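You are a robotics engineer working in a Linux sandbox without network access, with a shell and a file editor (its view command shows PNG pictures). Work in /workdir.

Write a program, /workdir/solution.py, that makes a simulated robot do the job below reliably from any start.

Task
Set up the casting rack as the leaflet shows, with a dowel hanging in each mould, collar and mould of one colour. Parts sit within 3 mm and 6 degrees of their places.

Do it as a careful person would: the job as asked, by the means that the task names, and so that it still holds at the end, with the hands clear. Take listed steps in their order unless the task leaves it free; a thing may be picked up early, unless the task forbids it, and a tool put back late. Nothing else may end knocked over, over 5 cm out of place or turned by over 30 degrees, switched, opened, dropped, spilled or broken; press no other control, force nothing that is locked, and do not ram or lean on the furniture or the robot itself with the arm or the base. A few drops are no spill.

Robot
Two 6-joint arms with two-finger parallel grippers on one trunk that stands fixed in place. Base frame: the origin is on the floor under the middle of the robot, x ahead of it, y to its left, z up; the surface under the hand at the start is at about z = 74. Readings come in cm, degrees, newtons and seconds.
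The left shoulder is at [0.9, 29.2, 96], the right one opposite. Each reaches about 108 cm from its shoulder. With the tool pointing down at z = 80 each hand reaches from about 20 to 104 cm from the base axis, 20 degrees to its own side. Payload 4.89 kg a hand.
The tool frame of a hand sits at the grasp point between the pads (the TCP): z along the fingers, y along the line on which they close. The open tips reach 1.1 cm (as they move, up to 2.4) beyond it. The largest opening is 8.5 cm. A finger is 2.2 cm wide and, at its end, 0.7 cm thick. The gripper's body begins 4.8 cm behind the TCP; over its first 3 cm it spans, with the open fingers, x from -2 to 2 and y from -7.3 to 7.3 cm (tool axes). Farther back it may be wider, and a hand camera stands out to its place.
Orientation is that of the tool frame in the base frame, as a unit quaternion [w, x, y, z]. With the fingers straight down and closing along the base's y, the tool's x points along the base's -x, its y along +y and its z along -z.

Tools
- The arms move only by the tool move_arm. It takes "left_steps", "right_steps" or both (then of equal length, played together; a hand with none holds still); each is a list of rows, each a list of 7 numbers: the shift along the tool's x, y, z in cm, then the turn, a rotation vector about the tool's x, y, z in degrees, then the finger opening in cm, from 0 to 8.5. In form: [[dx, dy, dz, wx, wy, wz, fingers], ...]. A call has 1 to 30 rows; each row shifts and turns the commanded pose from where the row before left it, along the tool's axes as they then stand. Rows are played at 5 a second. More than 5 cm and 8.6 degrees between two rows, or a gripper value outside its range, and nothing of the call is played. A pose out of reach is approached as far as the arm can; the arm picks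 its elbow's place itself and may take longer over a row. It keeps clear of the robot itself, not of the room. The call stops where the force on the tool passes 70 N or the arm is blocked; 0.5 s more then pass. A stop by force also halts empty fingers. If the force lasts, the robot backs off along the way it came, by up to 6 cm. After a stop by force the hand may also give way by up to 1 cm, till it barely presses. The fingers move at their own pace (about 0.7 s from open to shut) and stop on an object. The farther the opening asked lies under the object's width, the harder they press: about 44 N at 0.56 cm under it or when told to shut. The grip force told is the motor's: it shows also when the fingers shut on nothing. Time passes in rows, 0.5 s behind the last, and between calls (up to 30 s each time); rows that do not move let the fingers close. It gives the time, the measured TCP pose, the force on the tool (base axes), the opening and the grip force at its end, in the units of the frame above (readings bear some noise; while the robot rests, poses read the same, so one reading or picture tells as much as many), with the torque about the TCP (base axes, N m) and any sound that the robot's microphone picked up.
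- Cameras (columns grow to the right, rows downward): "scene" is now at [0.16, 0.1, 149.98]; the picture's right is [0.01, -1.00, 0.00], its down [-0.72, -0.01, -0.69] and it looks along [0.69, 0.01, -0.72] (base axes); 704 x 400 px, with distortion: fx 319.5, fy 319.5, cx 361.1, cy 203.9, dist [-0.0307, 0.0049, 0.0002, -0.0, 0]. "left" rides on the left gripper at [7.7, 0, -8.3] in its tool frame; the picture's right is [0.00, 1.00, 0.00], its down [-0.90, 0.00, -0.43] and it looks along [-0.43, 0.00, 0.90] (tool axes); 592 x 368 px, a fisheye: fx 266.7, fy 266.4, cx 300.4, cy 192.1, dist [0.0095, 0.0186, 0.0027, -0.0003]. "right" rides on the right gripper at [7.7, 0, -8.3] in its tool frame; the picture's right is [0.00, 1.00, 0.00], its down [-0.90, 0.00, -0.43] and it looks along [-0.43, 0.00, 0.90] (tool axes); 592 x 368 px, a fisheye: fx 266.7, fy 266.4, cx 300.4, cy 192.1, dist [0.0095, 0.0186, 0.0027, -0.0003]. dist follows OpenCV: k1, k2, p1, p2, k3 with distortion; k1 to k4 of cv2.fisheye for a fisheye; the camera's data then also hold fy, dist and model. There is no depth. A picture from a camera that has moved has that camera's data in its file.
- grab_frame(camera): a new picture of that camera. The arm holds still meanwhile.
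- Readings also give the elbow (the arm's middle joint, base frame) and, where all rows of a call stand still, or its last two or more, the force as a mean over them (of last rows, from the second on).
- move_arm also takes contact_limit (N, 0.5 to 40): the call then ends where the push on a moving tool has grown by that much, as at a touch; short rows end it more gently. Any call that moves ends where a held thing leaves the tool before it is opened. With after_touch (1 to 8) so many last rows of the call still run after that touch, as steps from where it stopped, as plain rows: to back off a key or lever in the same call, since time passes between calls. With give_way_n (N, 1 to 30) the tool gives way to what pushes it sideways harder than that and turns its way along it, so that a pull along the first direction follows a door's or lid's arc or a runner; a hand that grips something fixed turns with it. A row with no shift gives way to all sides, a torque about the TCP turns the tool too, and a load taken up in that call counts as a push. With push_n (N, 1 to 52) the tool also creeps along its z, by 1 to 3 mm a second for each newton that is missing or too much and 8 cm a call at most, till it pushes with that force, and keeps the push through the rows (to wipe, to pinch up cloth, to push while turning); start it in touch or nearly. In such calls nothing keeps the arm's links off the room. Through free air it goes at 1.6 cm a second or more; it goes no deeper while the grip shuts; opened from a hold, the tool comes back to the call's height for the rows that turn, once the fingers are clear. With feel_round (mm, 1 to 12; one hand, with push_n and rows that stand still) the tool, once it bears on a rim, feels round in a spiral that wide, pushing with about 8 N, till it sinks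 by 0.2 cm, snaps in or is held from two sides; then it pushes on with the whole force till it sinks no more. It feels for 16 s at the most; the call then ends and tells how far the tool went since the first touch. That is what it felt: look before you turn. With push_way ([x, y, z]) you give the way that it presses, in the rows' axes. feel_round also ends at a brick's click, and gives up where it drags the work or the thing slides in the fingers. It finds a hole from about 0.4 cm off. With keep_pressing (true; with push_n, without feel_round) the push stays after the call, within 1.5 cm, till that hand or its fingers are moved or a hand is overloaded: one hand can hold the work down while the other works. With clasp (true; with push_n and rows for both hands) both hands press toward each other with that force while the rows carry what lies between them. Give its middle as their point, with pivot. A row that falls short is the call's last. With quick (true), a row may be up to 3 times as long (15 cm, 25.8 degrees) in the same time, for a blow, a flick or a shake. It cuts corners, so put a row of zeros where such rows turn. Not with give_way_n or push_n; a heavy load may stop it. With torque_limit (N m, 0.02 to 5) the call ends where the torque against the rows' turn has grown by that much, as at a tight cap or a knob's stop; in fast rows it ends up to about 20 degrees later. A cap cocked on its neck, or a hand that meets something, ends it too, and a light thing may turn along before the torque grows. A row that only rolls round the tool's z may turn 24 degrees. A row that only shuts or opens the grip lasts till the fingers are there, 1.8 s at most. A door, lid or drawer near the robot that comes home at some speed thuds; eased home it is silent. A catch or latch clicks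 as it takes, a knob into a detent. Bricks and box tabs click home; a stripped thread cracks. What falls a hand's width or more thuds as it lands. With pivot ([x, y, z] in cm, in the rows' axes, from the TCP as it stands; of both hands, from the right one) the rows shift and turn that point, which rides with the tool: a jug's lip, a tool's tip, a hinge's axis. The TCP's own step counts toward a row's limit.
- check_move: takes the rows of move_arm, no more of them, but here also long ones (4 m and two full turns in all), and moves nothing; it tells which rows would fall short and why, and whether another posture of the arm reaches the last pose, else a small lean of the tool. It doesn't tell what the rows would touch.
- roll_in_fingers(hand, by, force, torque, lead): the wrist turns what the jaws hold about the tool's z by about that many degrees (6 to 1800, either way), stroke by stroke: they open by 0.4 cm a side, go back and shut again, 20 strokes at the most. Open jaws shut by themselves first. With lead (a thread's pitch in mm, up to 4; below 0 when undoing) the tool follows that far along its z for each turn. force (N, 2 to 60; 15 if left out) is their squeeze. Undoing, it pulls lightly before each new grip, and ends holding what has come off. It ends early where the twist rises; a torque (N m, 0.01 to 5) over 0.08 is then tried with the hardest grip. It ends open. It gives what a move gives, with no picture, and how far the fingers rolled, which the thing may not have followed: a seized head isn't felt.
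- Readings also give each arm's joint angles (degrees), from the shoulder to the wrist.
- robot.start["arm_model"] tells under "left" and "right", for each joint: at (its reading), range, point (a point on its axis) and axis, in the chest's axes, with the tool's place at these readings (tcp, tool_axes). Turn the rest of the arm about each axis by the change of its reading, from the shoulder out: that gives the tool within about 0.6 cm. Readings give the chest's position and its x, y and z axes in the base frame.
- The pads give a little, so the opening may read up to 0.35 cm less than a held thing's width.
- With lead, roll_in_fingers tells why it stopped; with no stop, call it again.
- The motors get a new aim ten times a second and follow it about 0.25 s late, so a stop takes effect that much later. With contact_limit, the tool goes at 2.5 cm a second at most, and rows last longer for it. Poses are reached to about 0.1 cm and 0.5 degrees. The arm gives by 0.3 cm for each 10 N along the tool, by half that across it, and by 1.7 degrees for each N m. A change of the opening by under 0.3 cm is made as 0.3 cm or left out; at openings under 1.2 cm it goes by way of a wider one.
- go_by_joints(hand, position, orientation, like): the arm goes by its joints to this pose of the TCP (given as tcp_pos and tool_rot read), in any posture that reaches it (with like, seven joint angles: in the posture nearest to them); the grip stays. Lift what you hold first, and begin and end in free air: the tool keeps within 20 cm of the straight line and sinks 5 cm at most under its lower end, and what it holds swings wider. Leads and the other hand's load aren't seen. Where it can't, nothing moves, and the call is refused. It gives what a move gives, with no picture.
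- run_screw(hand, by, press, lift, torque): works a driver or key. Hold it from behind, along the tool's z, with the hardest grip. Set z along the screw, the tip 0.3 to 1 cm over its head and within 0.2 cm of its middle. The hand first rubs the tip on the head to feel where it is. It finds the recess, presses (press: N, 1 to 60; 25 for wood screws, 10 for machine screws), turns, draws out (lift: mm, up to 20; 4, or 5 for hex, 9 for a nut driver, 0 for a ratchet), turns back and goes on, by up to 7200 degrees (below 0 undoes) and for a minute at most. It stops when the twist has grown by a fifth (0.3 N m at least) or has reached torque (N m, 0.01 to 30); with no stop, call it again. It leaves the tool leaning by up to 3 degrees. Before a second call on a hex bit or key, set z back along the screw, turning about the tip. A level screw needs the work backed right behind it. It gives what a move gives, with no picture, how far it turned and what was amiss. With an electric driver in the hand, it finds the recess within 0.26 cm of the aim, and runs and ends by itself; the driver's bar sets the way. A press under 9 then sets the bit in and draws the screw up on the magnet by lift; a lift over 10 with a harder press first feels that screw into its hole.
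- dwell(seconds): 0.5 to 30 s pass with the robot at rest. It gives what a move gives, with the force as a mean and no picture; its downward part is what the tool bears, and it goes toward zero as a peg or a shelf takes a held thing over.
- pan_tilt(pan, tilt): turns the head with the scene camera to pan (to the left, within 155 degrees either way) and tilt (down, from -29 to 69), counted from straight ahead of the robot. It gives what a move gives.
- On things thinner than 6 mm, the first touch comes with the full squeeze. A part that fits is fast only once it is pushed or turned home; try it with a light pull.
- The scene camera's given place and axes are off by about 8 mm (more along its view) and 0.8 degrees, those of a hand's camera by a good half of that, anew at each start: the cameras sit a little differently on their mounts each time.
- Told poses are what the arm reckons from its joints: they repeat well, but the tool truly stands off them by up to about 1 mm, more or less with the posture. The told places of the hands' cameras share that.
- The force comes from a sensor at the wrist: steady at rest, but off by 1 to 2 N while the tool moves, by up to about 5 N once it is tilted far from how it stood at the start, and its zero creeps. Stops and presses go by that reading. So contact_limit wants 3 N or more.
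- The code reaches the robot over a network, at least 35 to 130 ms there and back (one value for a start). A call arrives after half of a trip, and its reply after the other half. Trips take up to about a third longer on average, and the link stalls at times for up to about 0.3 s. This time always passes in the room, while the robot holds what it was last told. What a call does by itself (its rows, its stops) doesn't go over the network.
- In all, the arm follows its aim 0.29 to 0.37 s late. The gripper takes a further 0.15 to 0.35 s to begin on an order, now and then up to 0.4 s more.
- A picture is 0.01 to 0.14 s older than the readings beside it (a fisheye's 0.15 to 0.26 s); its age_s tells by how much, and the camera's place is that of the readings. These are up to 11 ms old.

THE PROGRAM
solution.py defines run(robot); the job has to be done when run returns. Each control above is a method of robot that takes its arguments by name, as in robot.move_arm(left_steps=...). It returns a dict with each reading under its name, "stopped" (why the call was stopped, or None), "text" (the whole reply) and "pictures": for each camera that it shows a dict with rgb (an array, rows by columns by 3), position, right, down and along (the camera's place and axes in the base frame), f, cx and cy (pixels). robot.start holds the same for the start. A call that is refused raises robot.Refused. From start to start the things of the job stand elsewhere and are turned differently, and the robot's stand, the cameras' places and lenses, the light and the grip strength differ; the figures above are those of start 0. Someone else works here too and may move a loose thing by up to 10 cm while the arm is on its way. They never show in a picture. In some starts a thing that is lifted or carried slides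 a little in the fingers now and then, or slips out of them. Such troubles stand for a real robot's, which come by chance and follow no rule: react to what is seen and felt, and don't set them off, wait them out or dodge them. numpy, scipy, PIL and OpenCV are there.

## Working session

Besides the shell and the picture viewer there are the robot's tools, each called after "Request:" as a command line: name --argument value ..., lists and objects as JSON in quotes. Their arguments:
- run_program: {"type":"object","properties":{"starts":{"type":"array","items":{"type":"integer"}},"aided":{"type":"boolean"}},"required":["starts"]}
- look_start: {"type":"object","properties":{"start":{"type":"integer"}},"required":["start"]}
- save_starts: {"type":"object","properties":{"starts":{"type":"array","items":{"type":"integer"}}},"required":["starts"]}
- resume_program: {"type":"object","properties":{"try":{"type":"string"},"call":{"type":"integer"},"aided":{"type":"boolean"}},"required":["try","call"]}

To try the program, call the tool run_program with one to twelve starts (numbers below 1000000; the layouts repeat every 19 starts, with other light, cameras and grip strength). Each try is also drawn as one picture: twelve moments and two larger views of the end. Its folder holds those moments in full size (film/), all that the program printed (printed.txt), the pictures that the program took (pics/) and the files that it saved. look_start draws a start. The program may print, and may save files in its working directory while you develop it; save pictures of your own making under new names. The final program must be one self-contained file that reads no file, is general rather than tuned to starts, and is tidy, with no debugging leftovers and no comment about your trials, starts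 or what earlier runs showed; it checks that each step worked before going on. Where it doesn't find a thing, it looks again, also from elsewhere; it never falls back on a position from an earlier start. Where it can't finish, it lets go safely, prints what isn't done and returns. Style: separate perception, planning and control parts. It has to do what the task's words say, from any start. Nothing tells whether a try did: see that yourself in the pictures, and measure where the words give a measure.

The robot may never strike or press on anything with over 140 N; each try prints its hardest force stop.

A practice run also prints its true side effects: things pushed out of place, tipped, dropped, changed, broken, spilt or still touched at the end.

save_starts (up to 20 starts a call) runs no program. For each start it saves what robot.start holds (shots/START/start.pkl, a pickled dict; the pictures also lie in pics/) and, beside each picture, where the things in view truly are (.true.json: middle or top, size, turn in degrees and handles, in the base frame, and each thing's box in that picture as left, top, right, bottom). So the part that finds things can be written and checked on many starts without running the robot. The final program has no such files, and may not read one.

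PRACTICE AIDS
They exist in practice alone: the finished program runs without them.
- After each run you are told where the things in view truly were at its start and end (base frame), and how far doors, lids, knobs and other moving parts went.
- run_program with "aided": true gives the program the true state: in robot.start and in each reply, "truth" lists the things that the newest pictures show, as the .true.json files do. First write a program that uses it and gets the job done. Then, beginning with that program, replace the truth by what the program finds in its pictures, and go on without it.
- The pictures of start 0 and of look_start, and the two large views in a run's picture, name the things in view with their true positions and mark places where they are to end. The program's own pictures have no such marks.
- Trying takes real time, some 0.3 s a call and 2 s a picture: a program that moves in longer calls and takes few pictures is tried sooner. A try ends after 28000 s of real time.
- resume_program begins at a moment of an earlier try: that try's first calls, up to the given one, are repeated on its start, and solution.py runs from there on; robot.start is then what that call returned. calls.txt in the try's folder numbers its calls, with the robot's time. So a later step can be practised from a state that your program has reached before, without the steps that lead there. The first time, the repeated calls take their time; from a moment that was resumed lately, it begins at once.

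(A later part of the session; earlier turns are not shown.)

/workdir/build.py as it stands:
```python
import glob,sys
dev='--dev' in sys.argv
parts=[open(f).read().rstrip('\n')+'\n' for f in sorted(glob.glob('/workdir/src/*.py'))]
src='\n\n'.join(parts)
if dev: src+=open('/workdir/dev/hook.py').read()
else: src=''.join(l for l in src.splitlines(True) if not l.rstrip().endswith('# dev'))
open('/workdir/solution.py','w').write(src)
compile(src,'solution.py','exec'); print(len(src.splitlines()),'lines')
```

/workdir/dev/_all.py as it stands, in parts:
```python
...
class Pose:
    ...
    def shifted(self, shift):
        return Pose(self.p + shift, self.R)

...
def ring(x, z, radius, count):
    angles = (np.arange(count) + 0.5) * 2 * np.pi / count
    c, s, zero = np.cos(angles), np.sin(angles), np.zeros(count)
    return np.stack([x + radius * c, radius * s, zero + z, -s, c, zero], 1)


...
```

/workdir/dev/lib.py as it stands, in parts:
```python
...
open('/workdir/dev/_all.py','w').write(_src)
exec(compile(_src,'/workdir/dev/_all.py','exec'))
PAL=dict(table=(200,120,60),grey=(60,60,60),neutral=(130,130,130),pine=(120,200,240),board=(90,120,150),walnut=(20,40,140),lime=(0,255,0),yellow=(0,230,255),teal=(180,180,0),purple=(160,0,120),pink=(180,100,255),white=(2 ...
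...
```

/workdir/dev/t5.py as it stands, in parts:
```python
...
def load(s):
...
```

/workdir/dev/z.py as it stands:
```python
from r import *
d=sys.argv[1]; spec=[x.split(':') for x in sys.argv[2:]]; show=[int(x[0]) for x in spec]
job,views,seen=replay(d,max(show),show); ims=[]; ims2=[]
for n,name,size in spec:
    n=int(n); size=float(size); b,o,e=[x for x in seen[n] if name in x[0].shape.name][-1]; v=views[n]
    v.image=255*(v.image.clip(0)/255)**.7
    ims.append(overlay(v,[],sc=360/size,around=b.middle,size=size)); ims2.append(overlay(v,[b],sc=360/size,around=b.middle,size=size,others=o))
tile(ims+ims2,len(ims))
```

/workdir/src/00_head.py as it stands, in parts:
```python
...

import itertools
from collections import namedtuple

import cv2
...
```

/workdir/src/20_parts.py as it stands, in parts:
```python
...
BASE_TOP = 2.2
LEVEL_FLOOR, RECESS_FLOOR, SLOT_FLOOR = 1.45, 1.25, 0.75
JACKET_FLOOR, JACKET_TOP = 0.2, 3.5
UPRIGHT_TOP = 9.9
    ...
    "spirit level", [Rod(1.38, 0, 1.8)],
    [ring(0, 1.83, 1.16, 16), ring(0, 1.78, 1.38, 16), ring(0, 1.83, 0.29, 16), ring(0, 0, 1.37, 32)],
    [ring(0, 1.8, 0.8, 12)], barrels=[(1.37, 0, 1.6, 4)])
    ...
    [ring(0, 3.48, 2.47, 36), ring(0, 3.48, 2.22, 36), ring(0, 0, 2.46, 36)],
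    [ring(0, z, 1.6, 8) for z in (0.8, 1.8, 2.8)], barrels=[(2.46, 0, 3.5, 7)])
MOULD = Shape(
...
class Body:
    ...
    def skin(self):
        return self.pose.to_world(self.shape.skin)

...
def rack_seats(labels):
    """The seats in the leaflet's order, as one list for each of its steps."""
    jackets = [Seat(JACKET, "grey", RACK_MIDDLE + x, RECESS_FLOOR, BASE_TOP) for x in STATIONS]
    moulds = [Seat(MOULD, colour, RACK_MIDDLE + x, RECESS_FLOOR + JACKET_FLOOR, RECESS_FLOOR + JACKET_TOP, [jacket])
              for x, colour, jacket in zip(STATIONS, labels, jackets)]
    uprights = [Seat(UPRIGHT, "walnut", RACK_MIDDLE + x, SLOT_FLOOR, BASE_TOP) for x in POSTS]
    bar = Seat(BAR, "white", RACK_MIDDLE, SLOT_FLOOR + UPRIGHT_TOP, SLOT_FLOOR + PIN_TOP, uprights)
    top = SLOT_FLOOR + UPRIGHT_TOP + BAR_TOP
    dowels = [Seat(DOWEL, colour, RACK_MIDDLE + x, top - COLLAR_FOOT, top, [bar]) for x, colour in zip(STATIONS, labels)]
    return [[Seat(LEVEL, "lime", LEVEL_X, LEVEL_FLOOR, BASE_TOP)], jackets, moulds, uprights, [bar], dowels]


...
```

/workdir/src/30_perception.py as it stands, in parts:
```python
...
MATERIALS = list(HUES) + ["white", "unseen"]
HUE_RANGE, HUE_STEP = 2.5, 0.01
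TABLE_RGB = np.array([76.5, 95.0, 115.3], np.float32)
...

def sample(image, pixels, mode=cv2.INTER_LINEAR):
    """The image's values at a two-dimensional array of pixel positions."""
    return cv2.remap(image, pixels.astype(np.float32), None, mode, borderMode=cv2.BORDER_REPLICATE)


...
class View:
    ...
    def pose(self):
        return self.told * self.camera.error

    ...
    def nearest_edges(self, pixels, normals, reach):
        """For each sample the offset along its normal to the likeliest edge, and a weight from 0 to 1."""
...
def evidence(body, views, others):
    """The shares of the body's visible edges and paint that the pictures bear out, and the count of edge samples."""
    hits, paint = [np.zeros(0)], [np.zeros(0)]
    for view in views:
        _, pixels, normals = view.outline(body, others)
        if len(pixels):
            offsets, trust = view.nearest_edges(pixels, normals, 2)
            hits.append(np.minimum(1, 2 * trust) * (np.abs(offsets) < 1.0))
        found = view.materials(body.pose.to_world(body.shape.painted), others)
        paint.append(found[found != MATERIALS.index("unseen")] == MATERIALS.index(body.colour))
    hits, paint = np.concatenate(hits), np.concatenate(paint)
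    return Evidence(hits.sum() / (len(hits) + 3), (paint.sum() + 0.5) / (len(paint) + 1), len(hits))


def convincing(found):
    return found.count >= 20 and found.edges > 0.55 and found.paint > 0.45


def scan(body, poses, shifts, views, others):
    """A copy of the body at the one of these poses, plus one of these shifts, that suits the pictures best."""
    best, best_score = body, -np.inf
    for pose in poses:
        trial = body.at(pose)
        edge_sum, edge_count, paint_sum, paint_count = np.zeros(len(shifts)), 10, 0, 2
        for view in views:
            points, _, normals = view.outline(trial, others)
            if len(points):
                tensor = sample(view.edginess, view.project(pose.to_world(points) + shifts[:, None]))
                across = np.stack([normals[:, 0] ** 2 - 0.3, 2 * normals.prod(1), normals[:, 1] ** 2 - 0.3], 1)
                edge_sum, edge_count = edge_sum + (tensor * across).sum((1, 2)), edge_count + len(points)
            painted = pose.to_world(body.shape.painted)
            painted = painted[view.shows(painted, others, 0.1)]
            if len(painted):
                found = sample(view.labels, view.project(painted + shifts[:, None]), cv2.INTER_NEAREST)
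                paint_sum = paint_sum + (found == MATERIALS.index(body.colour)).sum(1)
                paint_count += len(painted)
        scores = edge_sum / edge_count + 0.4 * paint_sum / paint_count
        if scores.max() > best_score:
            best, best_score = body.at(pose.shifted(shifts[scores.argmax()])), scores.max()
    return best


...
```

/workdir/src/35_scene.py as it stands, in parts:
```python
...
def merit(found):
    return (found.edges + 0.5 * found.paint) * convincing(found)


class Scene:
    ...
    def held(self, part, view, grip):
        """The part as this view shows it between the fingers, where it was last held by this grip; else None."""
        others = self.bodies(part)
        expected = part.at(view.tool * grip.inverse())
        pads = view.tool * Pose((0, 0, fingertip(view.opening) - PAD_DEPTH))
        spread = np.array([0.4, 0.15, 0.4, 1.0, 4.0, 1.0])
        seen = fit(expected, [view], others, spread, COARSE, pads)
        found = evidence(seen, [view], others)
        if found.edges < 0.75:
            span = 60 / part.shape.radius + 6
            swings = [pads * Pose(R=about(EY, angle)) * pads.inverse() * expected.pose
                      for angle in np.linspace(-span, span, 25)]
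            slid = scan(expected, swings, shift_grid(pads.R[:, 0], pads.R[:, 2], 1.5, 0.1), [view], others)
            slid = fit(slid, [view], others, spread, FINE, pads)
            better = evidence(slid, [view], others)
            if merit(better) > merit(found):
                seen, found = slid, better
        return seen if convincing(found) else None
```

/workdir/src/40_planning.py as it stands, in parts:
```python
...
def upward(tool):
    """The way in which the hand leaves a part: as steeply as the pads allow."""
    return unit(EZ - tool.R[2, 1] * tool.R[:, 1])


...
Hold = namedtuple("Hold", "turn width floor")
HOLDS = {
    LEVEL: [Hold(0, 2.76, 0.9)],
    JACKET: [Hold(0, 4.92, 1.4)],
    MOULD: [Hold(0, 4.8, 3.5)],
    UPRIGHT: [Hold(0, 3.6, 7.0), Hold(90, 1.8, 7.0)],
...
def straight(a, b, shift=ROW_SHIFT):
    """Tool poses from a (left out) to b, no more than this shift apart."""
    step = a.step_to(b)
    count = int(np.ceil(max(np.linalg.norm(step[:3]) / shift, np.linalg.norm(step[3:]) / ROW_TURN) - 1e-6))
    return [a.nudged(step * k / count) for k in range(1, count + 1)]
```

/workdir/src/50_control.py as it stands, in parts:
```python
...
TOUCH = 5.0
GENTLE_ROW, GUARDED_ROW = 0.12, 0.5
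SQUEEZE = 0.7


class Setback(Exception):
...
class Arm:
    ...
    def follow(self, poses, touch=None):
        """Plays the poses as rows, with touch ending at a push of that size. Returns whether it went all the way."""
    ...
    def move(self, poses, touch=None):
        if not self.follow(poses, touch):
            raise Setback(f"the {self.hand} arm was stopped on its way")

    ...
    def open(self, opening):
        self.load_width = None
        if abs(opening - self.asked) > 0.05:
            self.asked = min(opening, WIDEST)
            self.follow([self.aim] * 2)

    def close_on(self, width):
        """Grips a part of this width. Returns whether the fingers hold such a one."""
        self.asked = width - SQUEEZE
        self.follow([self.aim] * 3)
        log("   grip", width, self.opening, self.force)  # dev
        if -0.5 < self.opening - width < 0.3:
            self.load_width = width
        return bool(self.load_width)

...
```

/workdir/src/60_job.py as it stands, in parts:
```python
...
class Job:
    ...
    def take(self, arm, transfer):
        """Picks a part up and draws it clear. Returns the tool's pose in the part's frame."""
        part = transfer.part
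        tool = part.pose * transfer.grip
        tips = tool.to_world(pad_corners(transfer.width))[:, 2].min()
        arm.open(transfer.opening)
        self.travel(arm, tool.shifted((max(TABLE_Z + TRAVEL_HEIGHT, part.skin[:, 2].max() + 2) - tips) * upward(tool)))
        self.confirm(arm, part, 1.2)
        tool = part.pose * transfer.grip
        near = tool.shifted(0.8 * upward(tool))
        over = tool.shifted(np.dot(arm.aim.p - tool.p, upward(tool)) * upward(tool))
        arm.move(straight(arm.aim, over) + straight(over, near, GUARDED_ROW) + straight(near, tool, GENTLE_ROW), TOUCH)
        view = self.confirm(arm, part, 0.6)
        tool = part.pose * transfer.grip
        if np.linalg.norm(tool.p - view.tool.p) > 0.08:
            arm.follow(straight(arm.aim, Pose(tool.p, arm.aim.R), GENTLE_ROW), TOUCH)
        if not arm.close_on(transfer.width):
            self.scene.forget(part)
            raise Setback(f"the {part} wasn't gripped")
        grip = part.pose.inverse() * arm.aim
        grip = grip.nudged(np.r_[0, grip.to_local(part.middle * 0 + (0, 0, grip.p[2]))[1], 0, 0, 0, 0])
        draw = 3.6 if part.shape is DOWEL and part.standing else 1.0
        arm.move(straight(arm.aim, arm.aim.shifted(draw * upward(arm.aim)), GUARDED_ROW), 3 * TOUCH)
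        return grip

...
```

View /workdir/v/a.png

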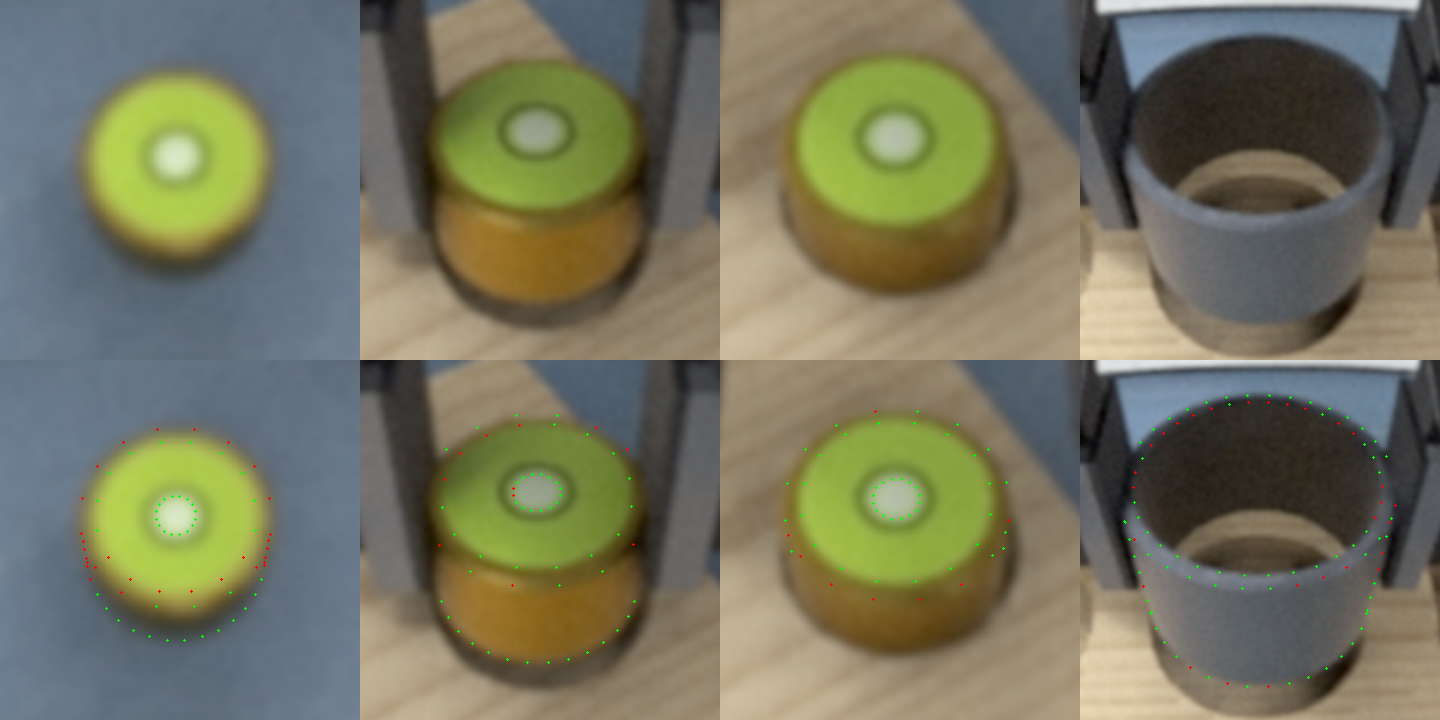

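```bash
cd /workdir; python3 - <<'E'
def sub(f,*pairs):
    s=open(f).read()
    for a,b in zip(pairs[::2],pairs[1::2]):
        assert a in s,(f,a)
        s=s.replace(a,b)
    open(f,'w').write(s)
open('dev/ed.py','w').write('''def sub(f,*pairs):
    f='/workdir/src/'+f; s=open(f).read()
    for a,b in zip(pairs[::2],pairs[1::2]):
        assert a in s,(f,a)
        s=s.replace(a,b)
    open(f,'w').write(s)
def between(f,a,b,new):
    f='/workdir/src/'+f; s=open(f).read(); i=s.index(a); j=s.index(b,i) if b else len(s)
    open(f,'w').write(s[:i]+new+s[j:])
''')
sub('src/20_parts.py',"ring(0, 1.83, 1.16, 16), ring(0, 1.78, 1.38, 16)","ring(0, 1.82, 1.18, 20), ring(0, 1.63, 1.35, 12)",
 "[ring(0, z, 1.6, 8) for z in (0.8, 1.8, 2.8)]","[ring(0, z, 2.15, 10) for z in (1.0, 1.75, 2.5)]",
 "= 1.45, 1.25, 0.75\nJACKET_FLOOR, JACKET_TOP = 0.2, 3.5","= 1.6, 1.3, 0.75\nJACKET_TOP = 3.5",
 "RECESS_FLOOR + JACKET_FLOOR","RECESS_FLOOR")
sub('src/40_planning.py',"Hold(0, 2.76, 0.9)","Hold(0, 2.8, 0.8)","Hold(0, 4.92, 1.4)","Hold(0, 4.95, 1.4)","Hold(0, 4.8, 3.5)","Hold(0, 4.8, 3.7)")
sub('src/30_perception.py',
 'HUE_RANGE, HUE_STEP =','''KINDRED = {"grey": ("neutral",), "white": ("neutral",), "walnut": ("board",), "pine": ("board",)}
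HUE_RANGE, HUE_STEP =''',
 '''def sample(image''','''def painted_as(labels, colour):
    """Which labels a thing of this colour may show, in shade or in light thrown back by its surroundings."""
    return np.isin(labels, [MATERIALS.index(material) for material in (colour,) + KINDRED.get(colour, ())])


def sample(image''',
 '''            offsets, trust = view.nearest_edges(pixels, normals, 2)
            hits.append(np.minimum(1, 2 * trust) * (np.abs(offsets) < 1.0))''','''            tolerance = 0.55 + 0.05 * view.focal[0] / max(10, np.linalg.norm(body.middle - view.pose.p))
            offsets, trust = view.nearest_edges(pixels, normals, 2)
            hits.append(np.minimum(1, 2 * trust) * (np.abs(offsets) < tolerance))''',
 '''paint.append(found[found != MATERIALS.index("unseen")] == MATERIALS.index(body.colour))''','''paint.append(painted_as(found[found != MATERIALS.index("unseen")], body.colour))''',
 "(found == MATERIALS.index(body.colour)).sum(1)","painted_as(found, body.colour).sum(1)",
 "found.paint > 0.45","found.paint > 0.3")
sub('src/00_head.py',"import itertools\n","import itertools\nimport time\n")
sub('src/50_control.py',"        self.follow([self.aim] * 2)\n        picture","        time.sleep(SETTLING)\n        picture","SQUEEZE = 0.7\n","SQUEEZE = 0.7\nSETTLING = 0.3\n",
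 "self.follow([self.aim] * 2)","self.follow([self.aim])","self.follow([self.aim] * 3)","self.follow([self.aim] * 2)")
sub('src/60_job.py','''        near = tool.shifted(0.8 * upward(tool))
        over = tool.shifted(np.dot(arm.aim.p - tool.p, upward(tool)) * upward(tool))
        arm.move(straight(arm.aim, over) + straight(over, near, GUARDED_ROW) + straight(near, tool, GENTLE_ROW), TOUCH)
''','''        over, near = [tool.shifted(height * upward(tool)) for height in (part.skin[:, 2].max() + 1.5 - tips, 0.4)]
        arm.move(straight(arm.aim, over, 2.0))
        arm.move(straight(over, near, GUARDED_ROW) + straight(near, tool, GENTLE_ROW), TOUCH)
''')
sub('src/35_scene.py','''        return seen if convincing(found) else None''','''        return seen if found.edges > 0.5 else None''',
 "if merit(better) > merit(found):","if better.edges > found.edges:")
E
sed -i 's/^exec(compile/import time as _t; _t.sleep=lambda s:None\nexec(compile/' dev/lib.py
python3 dev/t4.py; python3 build.py --dev
```

```text
0 True [89.5 -3.5 74. ] -88.5 [] [('bar', 2, array([64.9, -3.9, 75.3]))] [ 1.1 19.9  0.7]
1 True [90.  7. 74.] -88.5 [] [('bar', 1, array([66. ,  7.8, 75.3]))] [ 1.1 20.3  0.7]
2 True [80.5 11.5 74. ] -88.5 [] [('bar', 0, array([55. , 11.1, 75.2]))] [ 1.1 12.7  0.7]
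3 True [85.  6. 74.] -91.5 [] [('bar', 0, array([63.4, -1.8, 75.3]))] [ 1.1 12.5  0.7]
4 True [80.5 11.5 74. ] -90.0 [] [('bar', 1, array([50.8, 10.6, 75.3]))] [ 1.1 12.8  0.7]
5 True [95.5  6.5 74. ] -90.0 [] [('jacket', 172, array([103.1,  43.6,  77.3])), ('bar', 25, array([64.2, 12.9, 74.7]))] [ 1.2 18.7  0.7]
1684 lines
```

Request:
run_program --starts '[0]'

```text
start 0: the program ran to its end; ended at 385 s after 254 calls; force stops 0; side effects: cr mould pink is still touched; picture: runs/007_start0/film.png
truly, at the start (base frame, cm): casting rack base middle [75.8, -8.8, 75.1], turned -89.0 degrees; round spirit level middle [69.4, -34.6, 74.9], turned 159.0 degrees; mould jacket middle [71.7, 20.9, 75.7], turned 26.0 degrees; silicone mould middle [79.3, -38.8, 76.4], turned -175.0 degrees; collared dowel middle [94.2, -37.8, 80.4], turned 77.0 degrees; mould jacket middle [62.6, 33.1, 75.7], turned -4.0 degrees; silicone mould middle [65.4, -27.7, 76.4], turned -34.0 degrees; collared dowel middle [93.5, -41.7, 80.4], turned 77.0 degrees; mould jacket middle [58.7, 14.6, 75.7], turned 39.0 degrees; silicone mould middle [69.9, -43.9, 76.4], turned 109.0 degrees; collared dowel middle [96.2, -29.5, 80.4], turned 77.0 degrees; mould jacket middle [62.9, 23.3, 75.7], turned 38.0 degrees; silicone mould middle [57.8, -11.9, 76.4], turned 102.0 degrees; collared dowel middle [95.0, -33.5, 80.4], turned 77.0 degrees; rack upright middle [83.4, 16.0, 80.0], turned -98.0 degrees; rack upright middle [75.5, 14.7, 80.0], turned -77.0 degrees
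truly, at the end (base frame, cm): casting rack base middle [75.8, -8.8, 75.1], turned -89.0 degrees; round spirit level middle [76.2, -26.8, 76.5], turned 173.0 degrees; mould jacket middle [75.5, 3.7, 77.0], turned 11.0 degrees; silicone mould middle [75.5, 3.6, 77.7], turned -145.0 degrees; collared dowel middle [94.2, -37.8, 80.4], turned 77.0 degrees; mould jacket middle [75.9, -9.8, 77.0], turned -34.0 degrees; silicone mould middle [75.8, -3.0, 77.7], turned -26.0 degrees; collared dowel middle [93.5, -41.7, 80.4], turned 77.0 degrees; mould jacket middle [76.1, -16.7, 77.0], turned 9.0 degrees; silicone mould middle [76.5, -9.4, 81.7], turned 139.0 degrees; collared dowel middle [96.2, -29.5, 80.4], turned 77.0 degrees; mould jacket middle [75.8, -3.1, 77.0], turned 23.0 degrees; silicone mould middle [57.8, -11.9, 76.4], turned 102.0 degrees; collared dowel middle [95.0, -33.5, 80.4], turned 77.0 degrees; rack upright middle [83.4, 16.0, 80.0], turned -98.0 degrees; rack upright middle [75.5, 14.7, 80.0], turned -77.0 degrees
ne
[227]    support None None
[227]    error [2.71 2.35 0.03]
[229]    held [ 0.02 -0.01 -0.02 -0.31 -0.   -0.  ] e0.81 p0.98 n91
[229]    rack None None None
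[229]    support None None
[229]    error [2.73 2.31 0.04]
[231]    held [-0.03  0.    0.02  0.25  0.13  0.  ] e0.78 p0.98 n90
[231]    rack None None None
[231]    support None None
[231]    error [2.82 2.33 0.08]
[233]    stop right stopped in row 6 (right hand): the force on the tool changed by as much as was asked; the commanded pose now lies on the row's line, as far along as the tool got [-0.1  0.8  1.7] [0.02 0.04 4.03]
[233]    lowered 3.63 [-0.1  0.8  1.7]
[235]    held [ 0.01  0.   -0.01  0.04 -0.01  0.  ] e0.77 p0.98 n91
[235]    rack None None None
[235]    support None None
[235]    error [2.73 2.48 0.17]
[237]    held [-0.02  0.    0.02  0.12  0.08  0.  ] e0.77 p0.98 n90
[237]    rack None None None
[237]    support None None
[237]    error [2.66 2.4  0.06]
[239]    held [-0.01 -0.   -0.   -0.05  0.18 -0.  ] e0.78 p0.98 n90
[239]    rack None None None
[239]    support None None
[239]    error [2.67 2.27 0.06]
[241]    held [ 0.02 -0.   -0.   -0.08 -0.24  0.  ] e0.79 p0.98 n88
[241]    rack None None None
[241]    support None None
[241]    error [2.76 2.29 0.06]
[243]    stop right stopped in row 6 (right hand): the force on the tool changed by as much as was asked; the commanded pose now lies on the row's line, as far along as the tool got [-0.6  0.7  1.4] [0.05 0.03 4.06]
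[243]    lowered 3.66 [-0.6  0.7  1.4]
[245]    held [ 0.    0.   -0.   -0.06  0.02 -0.  ] e0.84 p0.98 n90
[245]    rack None None None
[245]    support None None
[245]    error [2.66 2.51 0.16]
[247]    held [-0.01 -0.01 -0.   -0.02  0.12 -0.  ] e0.78 p0.98 n90
[247]    rack None None None
[247]    support None None
[247]    error [2.75 2.32 0.03]
[249]    held [ 0.01  0.02  0.    0.26 -0.23  0.  ] e0.82 p0.98 n89
[249]    rack None None None
[249]    support None None
[249]    error [2.75 2.32 0.05]
[251]    held [ 0.07  0.04 -0.05  0.27 -0.29  0.  ] e0.81 p0.98 n88
[251]    rack None None None
[251]    support None None
[251]    error [2.8  2.3  0.07]
[253]    stop right stopped in row 7 (right hand): the force on the tool changed by as much as was asked; the commanded pose now lies on the row's line, as far along as the tool got [-0.8  0.2  1.7] [0.03 0.04 3.99]
[253]    lowered 3.59 [-0.8  0.2  1.7]
Looking again: the pink mould didn't go in.
Stopped: the pink mould didn't go in.
real time 668 cpu 29 calls 254
```

```bash
cd /workdir; cut -c1-120 runs/007_start0/printed.txt | sed 's/stopped in row/row/; s/(.* hand): the force.*//' | head -135; python3 - <<'E'
import pickle,numpy as np
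st,C=pickle.load(open('runs/007_start0/calls.pkl','rb'))
t=0;A=[]
for n,kw,r in C:
    if n=='move_arm': A.append((1,len(list(kw.values())[0]),r['real'],'contact_limit' in kw))
A=np.array(A,float); print('moves',len(A),A[:,2].sum(),'pics',sum(r['real'] for n,_,r in C if n!='move_arm'),sum(n!='move_arm' for n,_,r in C))
for g in (0,1):
    B=A[A[:,3]==g]; print(g,len(B),np.linalg.lstsq(B[:,:2],B[:,2],rcond=None)[0])
E
```

```text
[26] survey [75.79 -8.77 74.  ] -88.8 ['purple', 'yellow', 'pink', 'teal'] []
[26] spirit level right 0.1 2.8 [ 69. -35.  77. -45.  -0.   0.]
[30]    seen [0.01 0.02 0.  ] e0.67 p0.96 n72
[33]    seen [ 0.01 -0.04  0.  ] e0.91 p0.96 n72
[34]    grip 2.8 2.81 [-0.9  0.5  3.2]
[38]    held [-0.05  0.07  0.14 -0.42 -0.69  0.01] e0.90 p0.96 n59
[38]    rack [ 0.07 -0.04  0.  ] -0.01 e0.97 p0.98 n140
[38]    error [0.17 0.11 1.16]
[40]    held [-0.03  0.03  0.06 -0.2   0.04  0.  ] e0.90 p0.96 n59
[40]    rack [-0.02 -0.01  0.  ] 0.01 e0.97 p0.98 n129
[40]    error [0.01 0.03 0.06]
[41]    stop right row 8 
[41]    lowered 0.6 [-0.2 -0.1  0. ]
[43]    held [-0.   -0.01 -0.02  0.09  0.19  0.  ] e0.90 p0.96 n59
[43]    rack [-0.02 -0.    0.  ] 0.01 e0.96 p0.98 n127
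[43]    error [0.01 0.08 0.12]
[45]    stop right row 11 
[45]    lowered 0.21 [-0.8  0.6  2.2]
[48]    rack [0.   0.02 0.  ] -0.02 e0.98 p0.99 n166
[48]    verify [ 0.02 -0.03  0.  ] 0.03 e0.89 p0.96 n54
[48] jacket right 0.0 4.95 [59. 15. 78. 30. -0.  0.]
[52]    seen [ 0.03 -0.13  0.  ] e0.87 p0.98 n102
[55]    seen [-0.01 -0.02  0.  ] e0.86 p0.98 n102
[56]    grip 4.95 4.99 [0.  0.7 0.9]
[61]    held [ 0.02  0.04 -0.05  0.05  0.02 -0.  ] e0.85 p0.56 n96
[61]    rack [0.03 0.01 0.  ] 0.03 e0.97 p0.99 n228
[61]    error [0.08 0.06 0.88]
[63]    held [-0.01 -0.03  0.02 -0.68  0.08  0.  ] e0.77 p0.53 n96
[63]    rack [-0.01 -0.03  0.  ] -0.02 e0.93 p0.99 n210
[63]    error [0.08 0.06 0.06]
[65]    stop right row 15 
[65]    lowered -0.01 [0.6 0.8 1.5]
[68]    rack [-0.02  0.04  0.  ] 0.01 e0.97 p0.99 n282
[68]    verify [ 0.02 -0.06  0.  ] 0.06 e0.82 p0.50 n82
[70] jacket left 0.3 4.95 [ 62.  33.  78. -15.  10.   0.]
[74]    seen [0.   0.01 0.  ] e0.95 p0.95 n103
[77]    seen [0.02 0.06 0.  ] e0.94 p0.98 n103
[79]    grip 4.95 4.99 [0.  0.1 0.6]
[84]    held [ 0.08 -0.02  0.02  0.49 -0.57  0.  ] e0.83 p0.73 n94
[84]    rack [-0.04  0.13  0.  ] -0.01 e0.97 p0.98 n164
[84]    error [0.04 0.24 0.92]
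[86]    held [-0.03 -0.02  0.   -0.37  0.26 -0.  ] e0.83 p0.63 n94
[86]    rack [0.01 0.01 0.  ] -0.0 e0.96 p0.98 n152
[86]    error [0.01 0.02 0.03]
[87]    stop left row 16 
[87]    lowered -0.01 [-0.2 -0.3  0.4]
[90]    rack [-0.02 -0.03  0.  ] 0.03 e0.97 p0.99 n193
[90]    verify [0.03 0.05 0.  ] 0.06 e0.87 p0.60 n82
[90] jacket left 0.1 4.95 [ 63.  23.  78. -45.  -0.   0.]
[94]    seen [-0.02  0.07  0.  ] e0.90 p0.92 n102
[97]    seen [ 0.01 -0.01  0.  ] e0.82 p0.98 n102
[98]    grip 4.95 4.99 [0.5 0.  0.5]
[103]    held [-0.01  0.04  0.01  1.13  0.07 -0.  ] e0.84 p0.47 n97
[103]    rack [0.02 0.02 0.  ] -0.01 e0.93 p0.98 n141
[103]    error [0.05 0.03 1.1 ]
[105]    held [-0.04  0.03  0.05  0.19  0.09 -0.  ] e0.76 p0.56 n99
[105]    rack [0.01 0.02 0.  ] -0.03 e0.94 p0.98 n136
[105]    error [0.07 0.04 0.06]
[107]    stop left row 15 
[107]    lowered 0.12 [0.1 0.1 1.2]
[110]    rack [-0.03 -0.02  0.  ] -0.02 e0.95 p0.99 n158
[110]    verify [ 0.3 -0.1  0. ] 0.32 e0.63 p0.83 n82
[110] jacket left 0.3 4.95 [ 71.  21.  78. -30.  10.   0.]
[114]    seen [-0.02  0.09  0.  ] e0.85 p0.79 n102
[117]    seen [-0.   -0.02  0.  ] e0.90 p0.98 n102
[118]    grip 4.95 4.99 [0.1 0.3 0.9]
[123]    held [ 0.03 -0.01 -0.04  0.45 -0.48  0.  ] e0.80 p0.76 n93
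[123]    rack [ 0.01 -0.01  0.  ] -0.0 e0.98 p0.96 n131
[123]    error [0.08 0.01 0.99]
[125]    held [ 0.   -0.04 -0.01 -0.36  0.23 -0.  ] e0.85 p0.89 n91
[125]    rack [ 0.01 -0.    0.  ] 0.01 e0.95 p0.96 n118
[125]    error [0.07 0.04 0.04]
[127]    stop left row 15 
[127]    lowered -0.01 [ 0.  -0.2  1.3]
[130]    rack [-0.02 -0.    0.  ] 0.02 e0.98 p0.98 n151
[130]    verify [0.01 0.04 0.  ] 0.04 e0.85 p0.50 n82
[132] purple mould right 0.0 4.8 [ 79. -39.  80.  15.  -0.   0.]
[136]    seen [0.01 0.   0.  ] e0.95 p0.98 n101
[139]    seen [ 0.02 -0.02  0.  ] e0.83 p0.98 n109
[140]    grip 4.8 4.88 [-1.2  0.5  4. ]
[144]    held [ 0.   -0.02 -0.01 -0.16  0.01 -0.  ] e0.84 p0.98 n103
[144]    rack [ 0.05 -0.16  0.  ] 0.08 e0.97 p0.98 n144
[144]    support [-0.01 -0.09  0.  ] e0.82 p0.79 n47
[144]    error [0.03 0.27 0.93]
[146]    held [-0.01 -0.    0.    0.1   0.12 -0.  ] e0.82 p0.98 n103
[146]    rack [-0.01  0.02  0.  ] -0.01 e0.97 p0.98 n144
[146]    support [0.19 0.2  0.  ] e0.62 p0.83 n29
[146]    error [0.16 0.24 0.02]
[148]    held [-0.02  0.03  0.02  0.36  0.1  -0.  ] e0.85 p0.98 n103
[148]    rack [0.01 0.02 0.  ] -0.01 e0.96 p0.98 n144
[148]    support [-0.19 -0.2   0.  ] e0.78 p0.95 n48
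[148]    error [0.22 0.21 0.02]
[150]    held [ 0.02  0.02 -0.03  0.26 -0.08  0.  ] e0.80 p0.98 n103
[150]    rack [-0.01 -0.02  0.  ] -0.0 e0.97 p0.98 n145
[150]    support [-0.    0.01  0.  ] e0.63 p0.95 n46
[150]    error [0.05 0.03 0.08]
[152]    stop right row 21 
[152]    lowered 0.01 [0.5 0.6 2.1]
[155]    rack [0.01 0.   0.  ] 0.01 e0.98 p0.98 n159
[155]    support [-0.34 -0.36  0.  ] e0.69 p0.45 n39
[155]    verify [0.31 0.31 0.  ] 0.11 e0.85 p0.98 n88
[155] yellow mould right 0.1 4.8 [ 65. -28.  80.  45.  -0.   0.]
[159]    seen [0.02 0.03 0.  ] e0.88 p0.98 n101
[162]    seen [ 0.02 -0.01  0.  ] e0.84 p0.98 n108
[163]    grip 4.8 4.88 [-1.3  0.   3.9]
[167]    held [-0.04 -0.03  0.01 -0.04  0.26 -0.  ] e0.84 p0.98 n102
[167]    rack [ 0.   -0.01  0.  ] -0.01 e0.98 p0.98 n142
[167]    support [-0.27  0.05  0.  ] e0.83 p0.68 n45
[167]    error [0.26 0.13 1.  ]
[169]    held [-0.02 -0.03  0.03 -0.18 -0.03 -0.  ] e0.88 p0.98 n102
[169]    rack [-0.03  0.01  0.  ] 0.0 e0.97 p0.98 n140
[169]    support [0.01 0.13 0.  ] e0.68 p0.83 n34
[169]    error [0.02 0.2  0.  ]
[171]    held [ 0.01  0.02  0.    0.2  -0.09  0.  ] e0.84 p0.98 n102
[171]    rack [0.   0.01 0.  ] -0.0 e0.97 p0.98 n143
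[171]    support [ 0.28 -0.13  0.  ] e0.60 p0.86 n39
[171]    error [0.26 0.15 0.04]
[173]    held [-0.03 -0.02  0.   -0.2   0.26 -0.  ] e0.82 p0.98 n102
[173]    rack [0.01 0.01 0.  ] 0.02 e0.98 p0.98 n138
[173]    support [-0.    0.03  0.  ] e0.62 p0.75 n42
[173]    error [0.05 0.01 0.02]
[175]    stop right row 7 
[175]    lowered 3.53 [-0.2  0.2  1.4]
[177]    held [ 0.03  0.02 -0.03  0.1  -0.13  0.  ] e0.83 p0.98 n102
[177]    rack [ 0.01 -0.01  0.  ] 0.01 e0.97 p0.98 n141
[177]    support [-0.3   0.03  0.  ] e0.62 p0.68 n45
[177]    error [0.29 0.03 0.2 ]
[179]    held [ 0.02  0.   -0.01 -0.09 -0.23 -0.  ] e0.84 p0.98 n102
[179]    rack [-0.02  0.    0.  ] -0.03 e0.97 p0.98 n141
[179]    support None None
[179]    error [0.04 0.01 0.05]
[180]    stop right row 21 
[180]    lowered 0.03 [-0.9  0.4  1.8]
[183]    rack [-0.02 -0.01  0.  ] -0.02 e0.98 p0.98 n148
[183]    support [-0.01 -0.11  0.  ] e0.60 p0.64 n20
moves 174 440.4724831581116 pics 175.82870292663574 80
0 96 [1.9978511  0.10681301]
1 78 [1.50858205 0.17330107]
```

```bash
cd /workdir; cut -c1-120 runs/007_start0/printed.txt | sed 's/stopped in row/row/; s/(.* hand): the force.*//' | sed -n 136,165p; rm -f v/a.png; python3 dev/z.py runs/007_start0 110:jacket:150 144:jacket:170 146:jacket:170 171:jacket:170
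```

```text
[183]    verify [0.05 0.16 0.  ] 0.08 e0.87 p0.98 n88
[183] pink mould right 0.1 4.8 [ 70. -44.  80.  15.  -0.   0.]
[187]    seen [ 0.01 -0.03  0.  ] e0.89 p0.98 n101
[190]    seen [ 0.01 -0.04  0.  ] e0.80 p0.98 n109
[191]    grip 4.8 4.8 [-1.5 -0.1  4.7]
[195]    held [ 0.03 -0.01 -0.   -0.26 -0.09 -0.  ] e0.84 p0.98 n103
[195]    rack [0.01 0.02 0.  ] 0.04 e0.98 p0.98 n189
[195]    support [-0.01 -0.06  0.  ] e0.85 p0.77 n45
[195]    error [0.17 0.17 1.01]
[197]    held [ 0.    0.   -0.   -0.15 -0.06  0.  ] e0.89 p0.98 n103
[197]    rack [ 0.03 -0.01  0.  ] -0.01 e0.98 p0.98 n181
[197]    support [0.27 0.19 0.  ] e0.84 p0.94 n28
[197]    error [0.33 0.27 0.08]
[199]    held [-0.04 -0.    0.03  0.1   0.23  0.  ] e0.84 p0.98 n103
[199]    rack [-0.01 -0.04  0.  ] 0.0 e0.96 p0.98 n186
[199]    support [-0.28 -0.13  0.  ] e0.78 p0.62 n46
[199]    error [0.32 0.21 0.02]
[201]    held [ 0.02 -0.   -0.01  0.06 -0.17 -0.  ] e0.87 p0.98 n103
[201]    rack [ 0.03 -0.06  0.  ] -0.05 e0.91 p0.98 n182
[201]    support [0.3 0.1 0. ] e0.57 p0.75 n27
[201]    error [0.4  0.29 0.02]
[203]    stop right row 8 
[203]    lowered 3.48 [-0.8  0.1  1.4]
[205]    held [-0.02  0.03  0.    0.14  0.21 -0.  ] e0.90 p0.98 n103
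[205]    rack [ 0.03 -0.33  0.  ] -0.05 e0.81 p0.98 n184
[205]    support [-0.21  0.01  0.  ] e0.67 p0.59 n43
[205]    error [0.31 0.9  0.18]
[207]    held [ 0.03  0.03 -0.02  0.52 -0.18  0.  ] e0.84 p0.98 n102
[207]    rack [0.08 0.56 0.  ] -0.05 e0.61 p0.98 n185
[207]    support [-0.02 -0.4   0.  ] e0.58 p0.64 n21
end 171 End()
```

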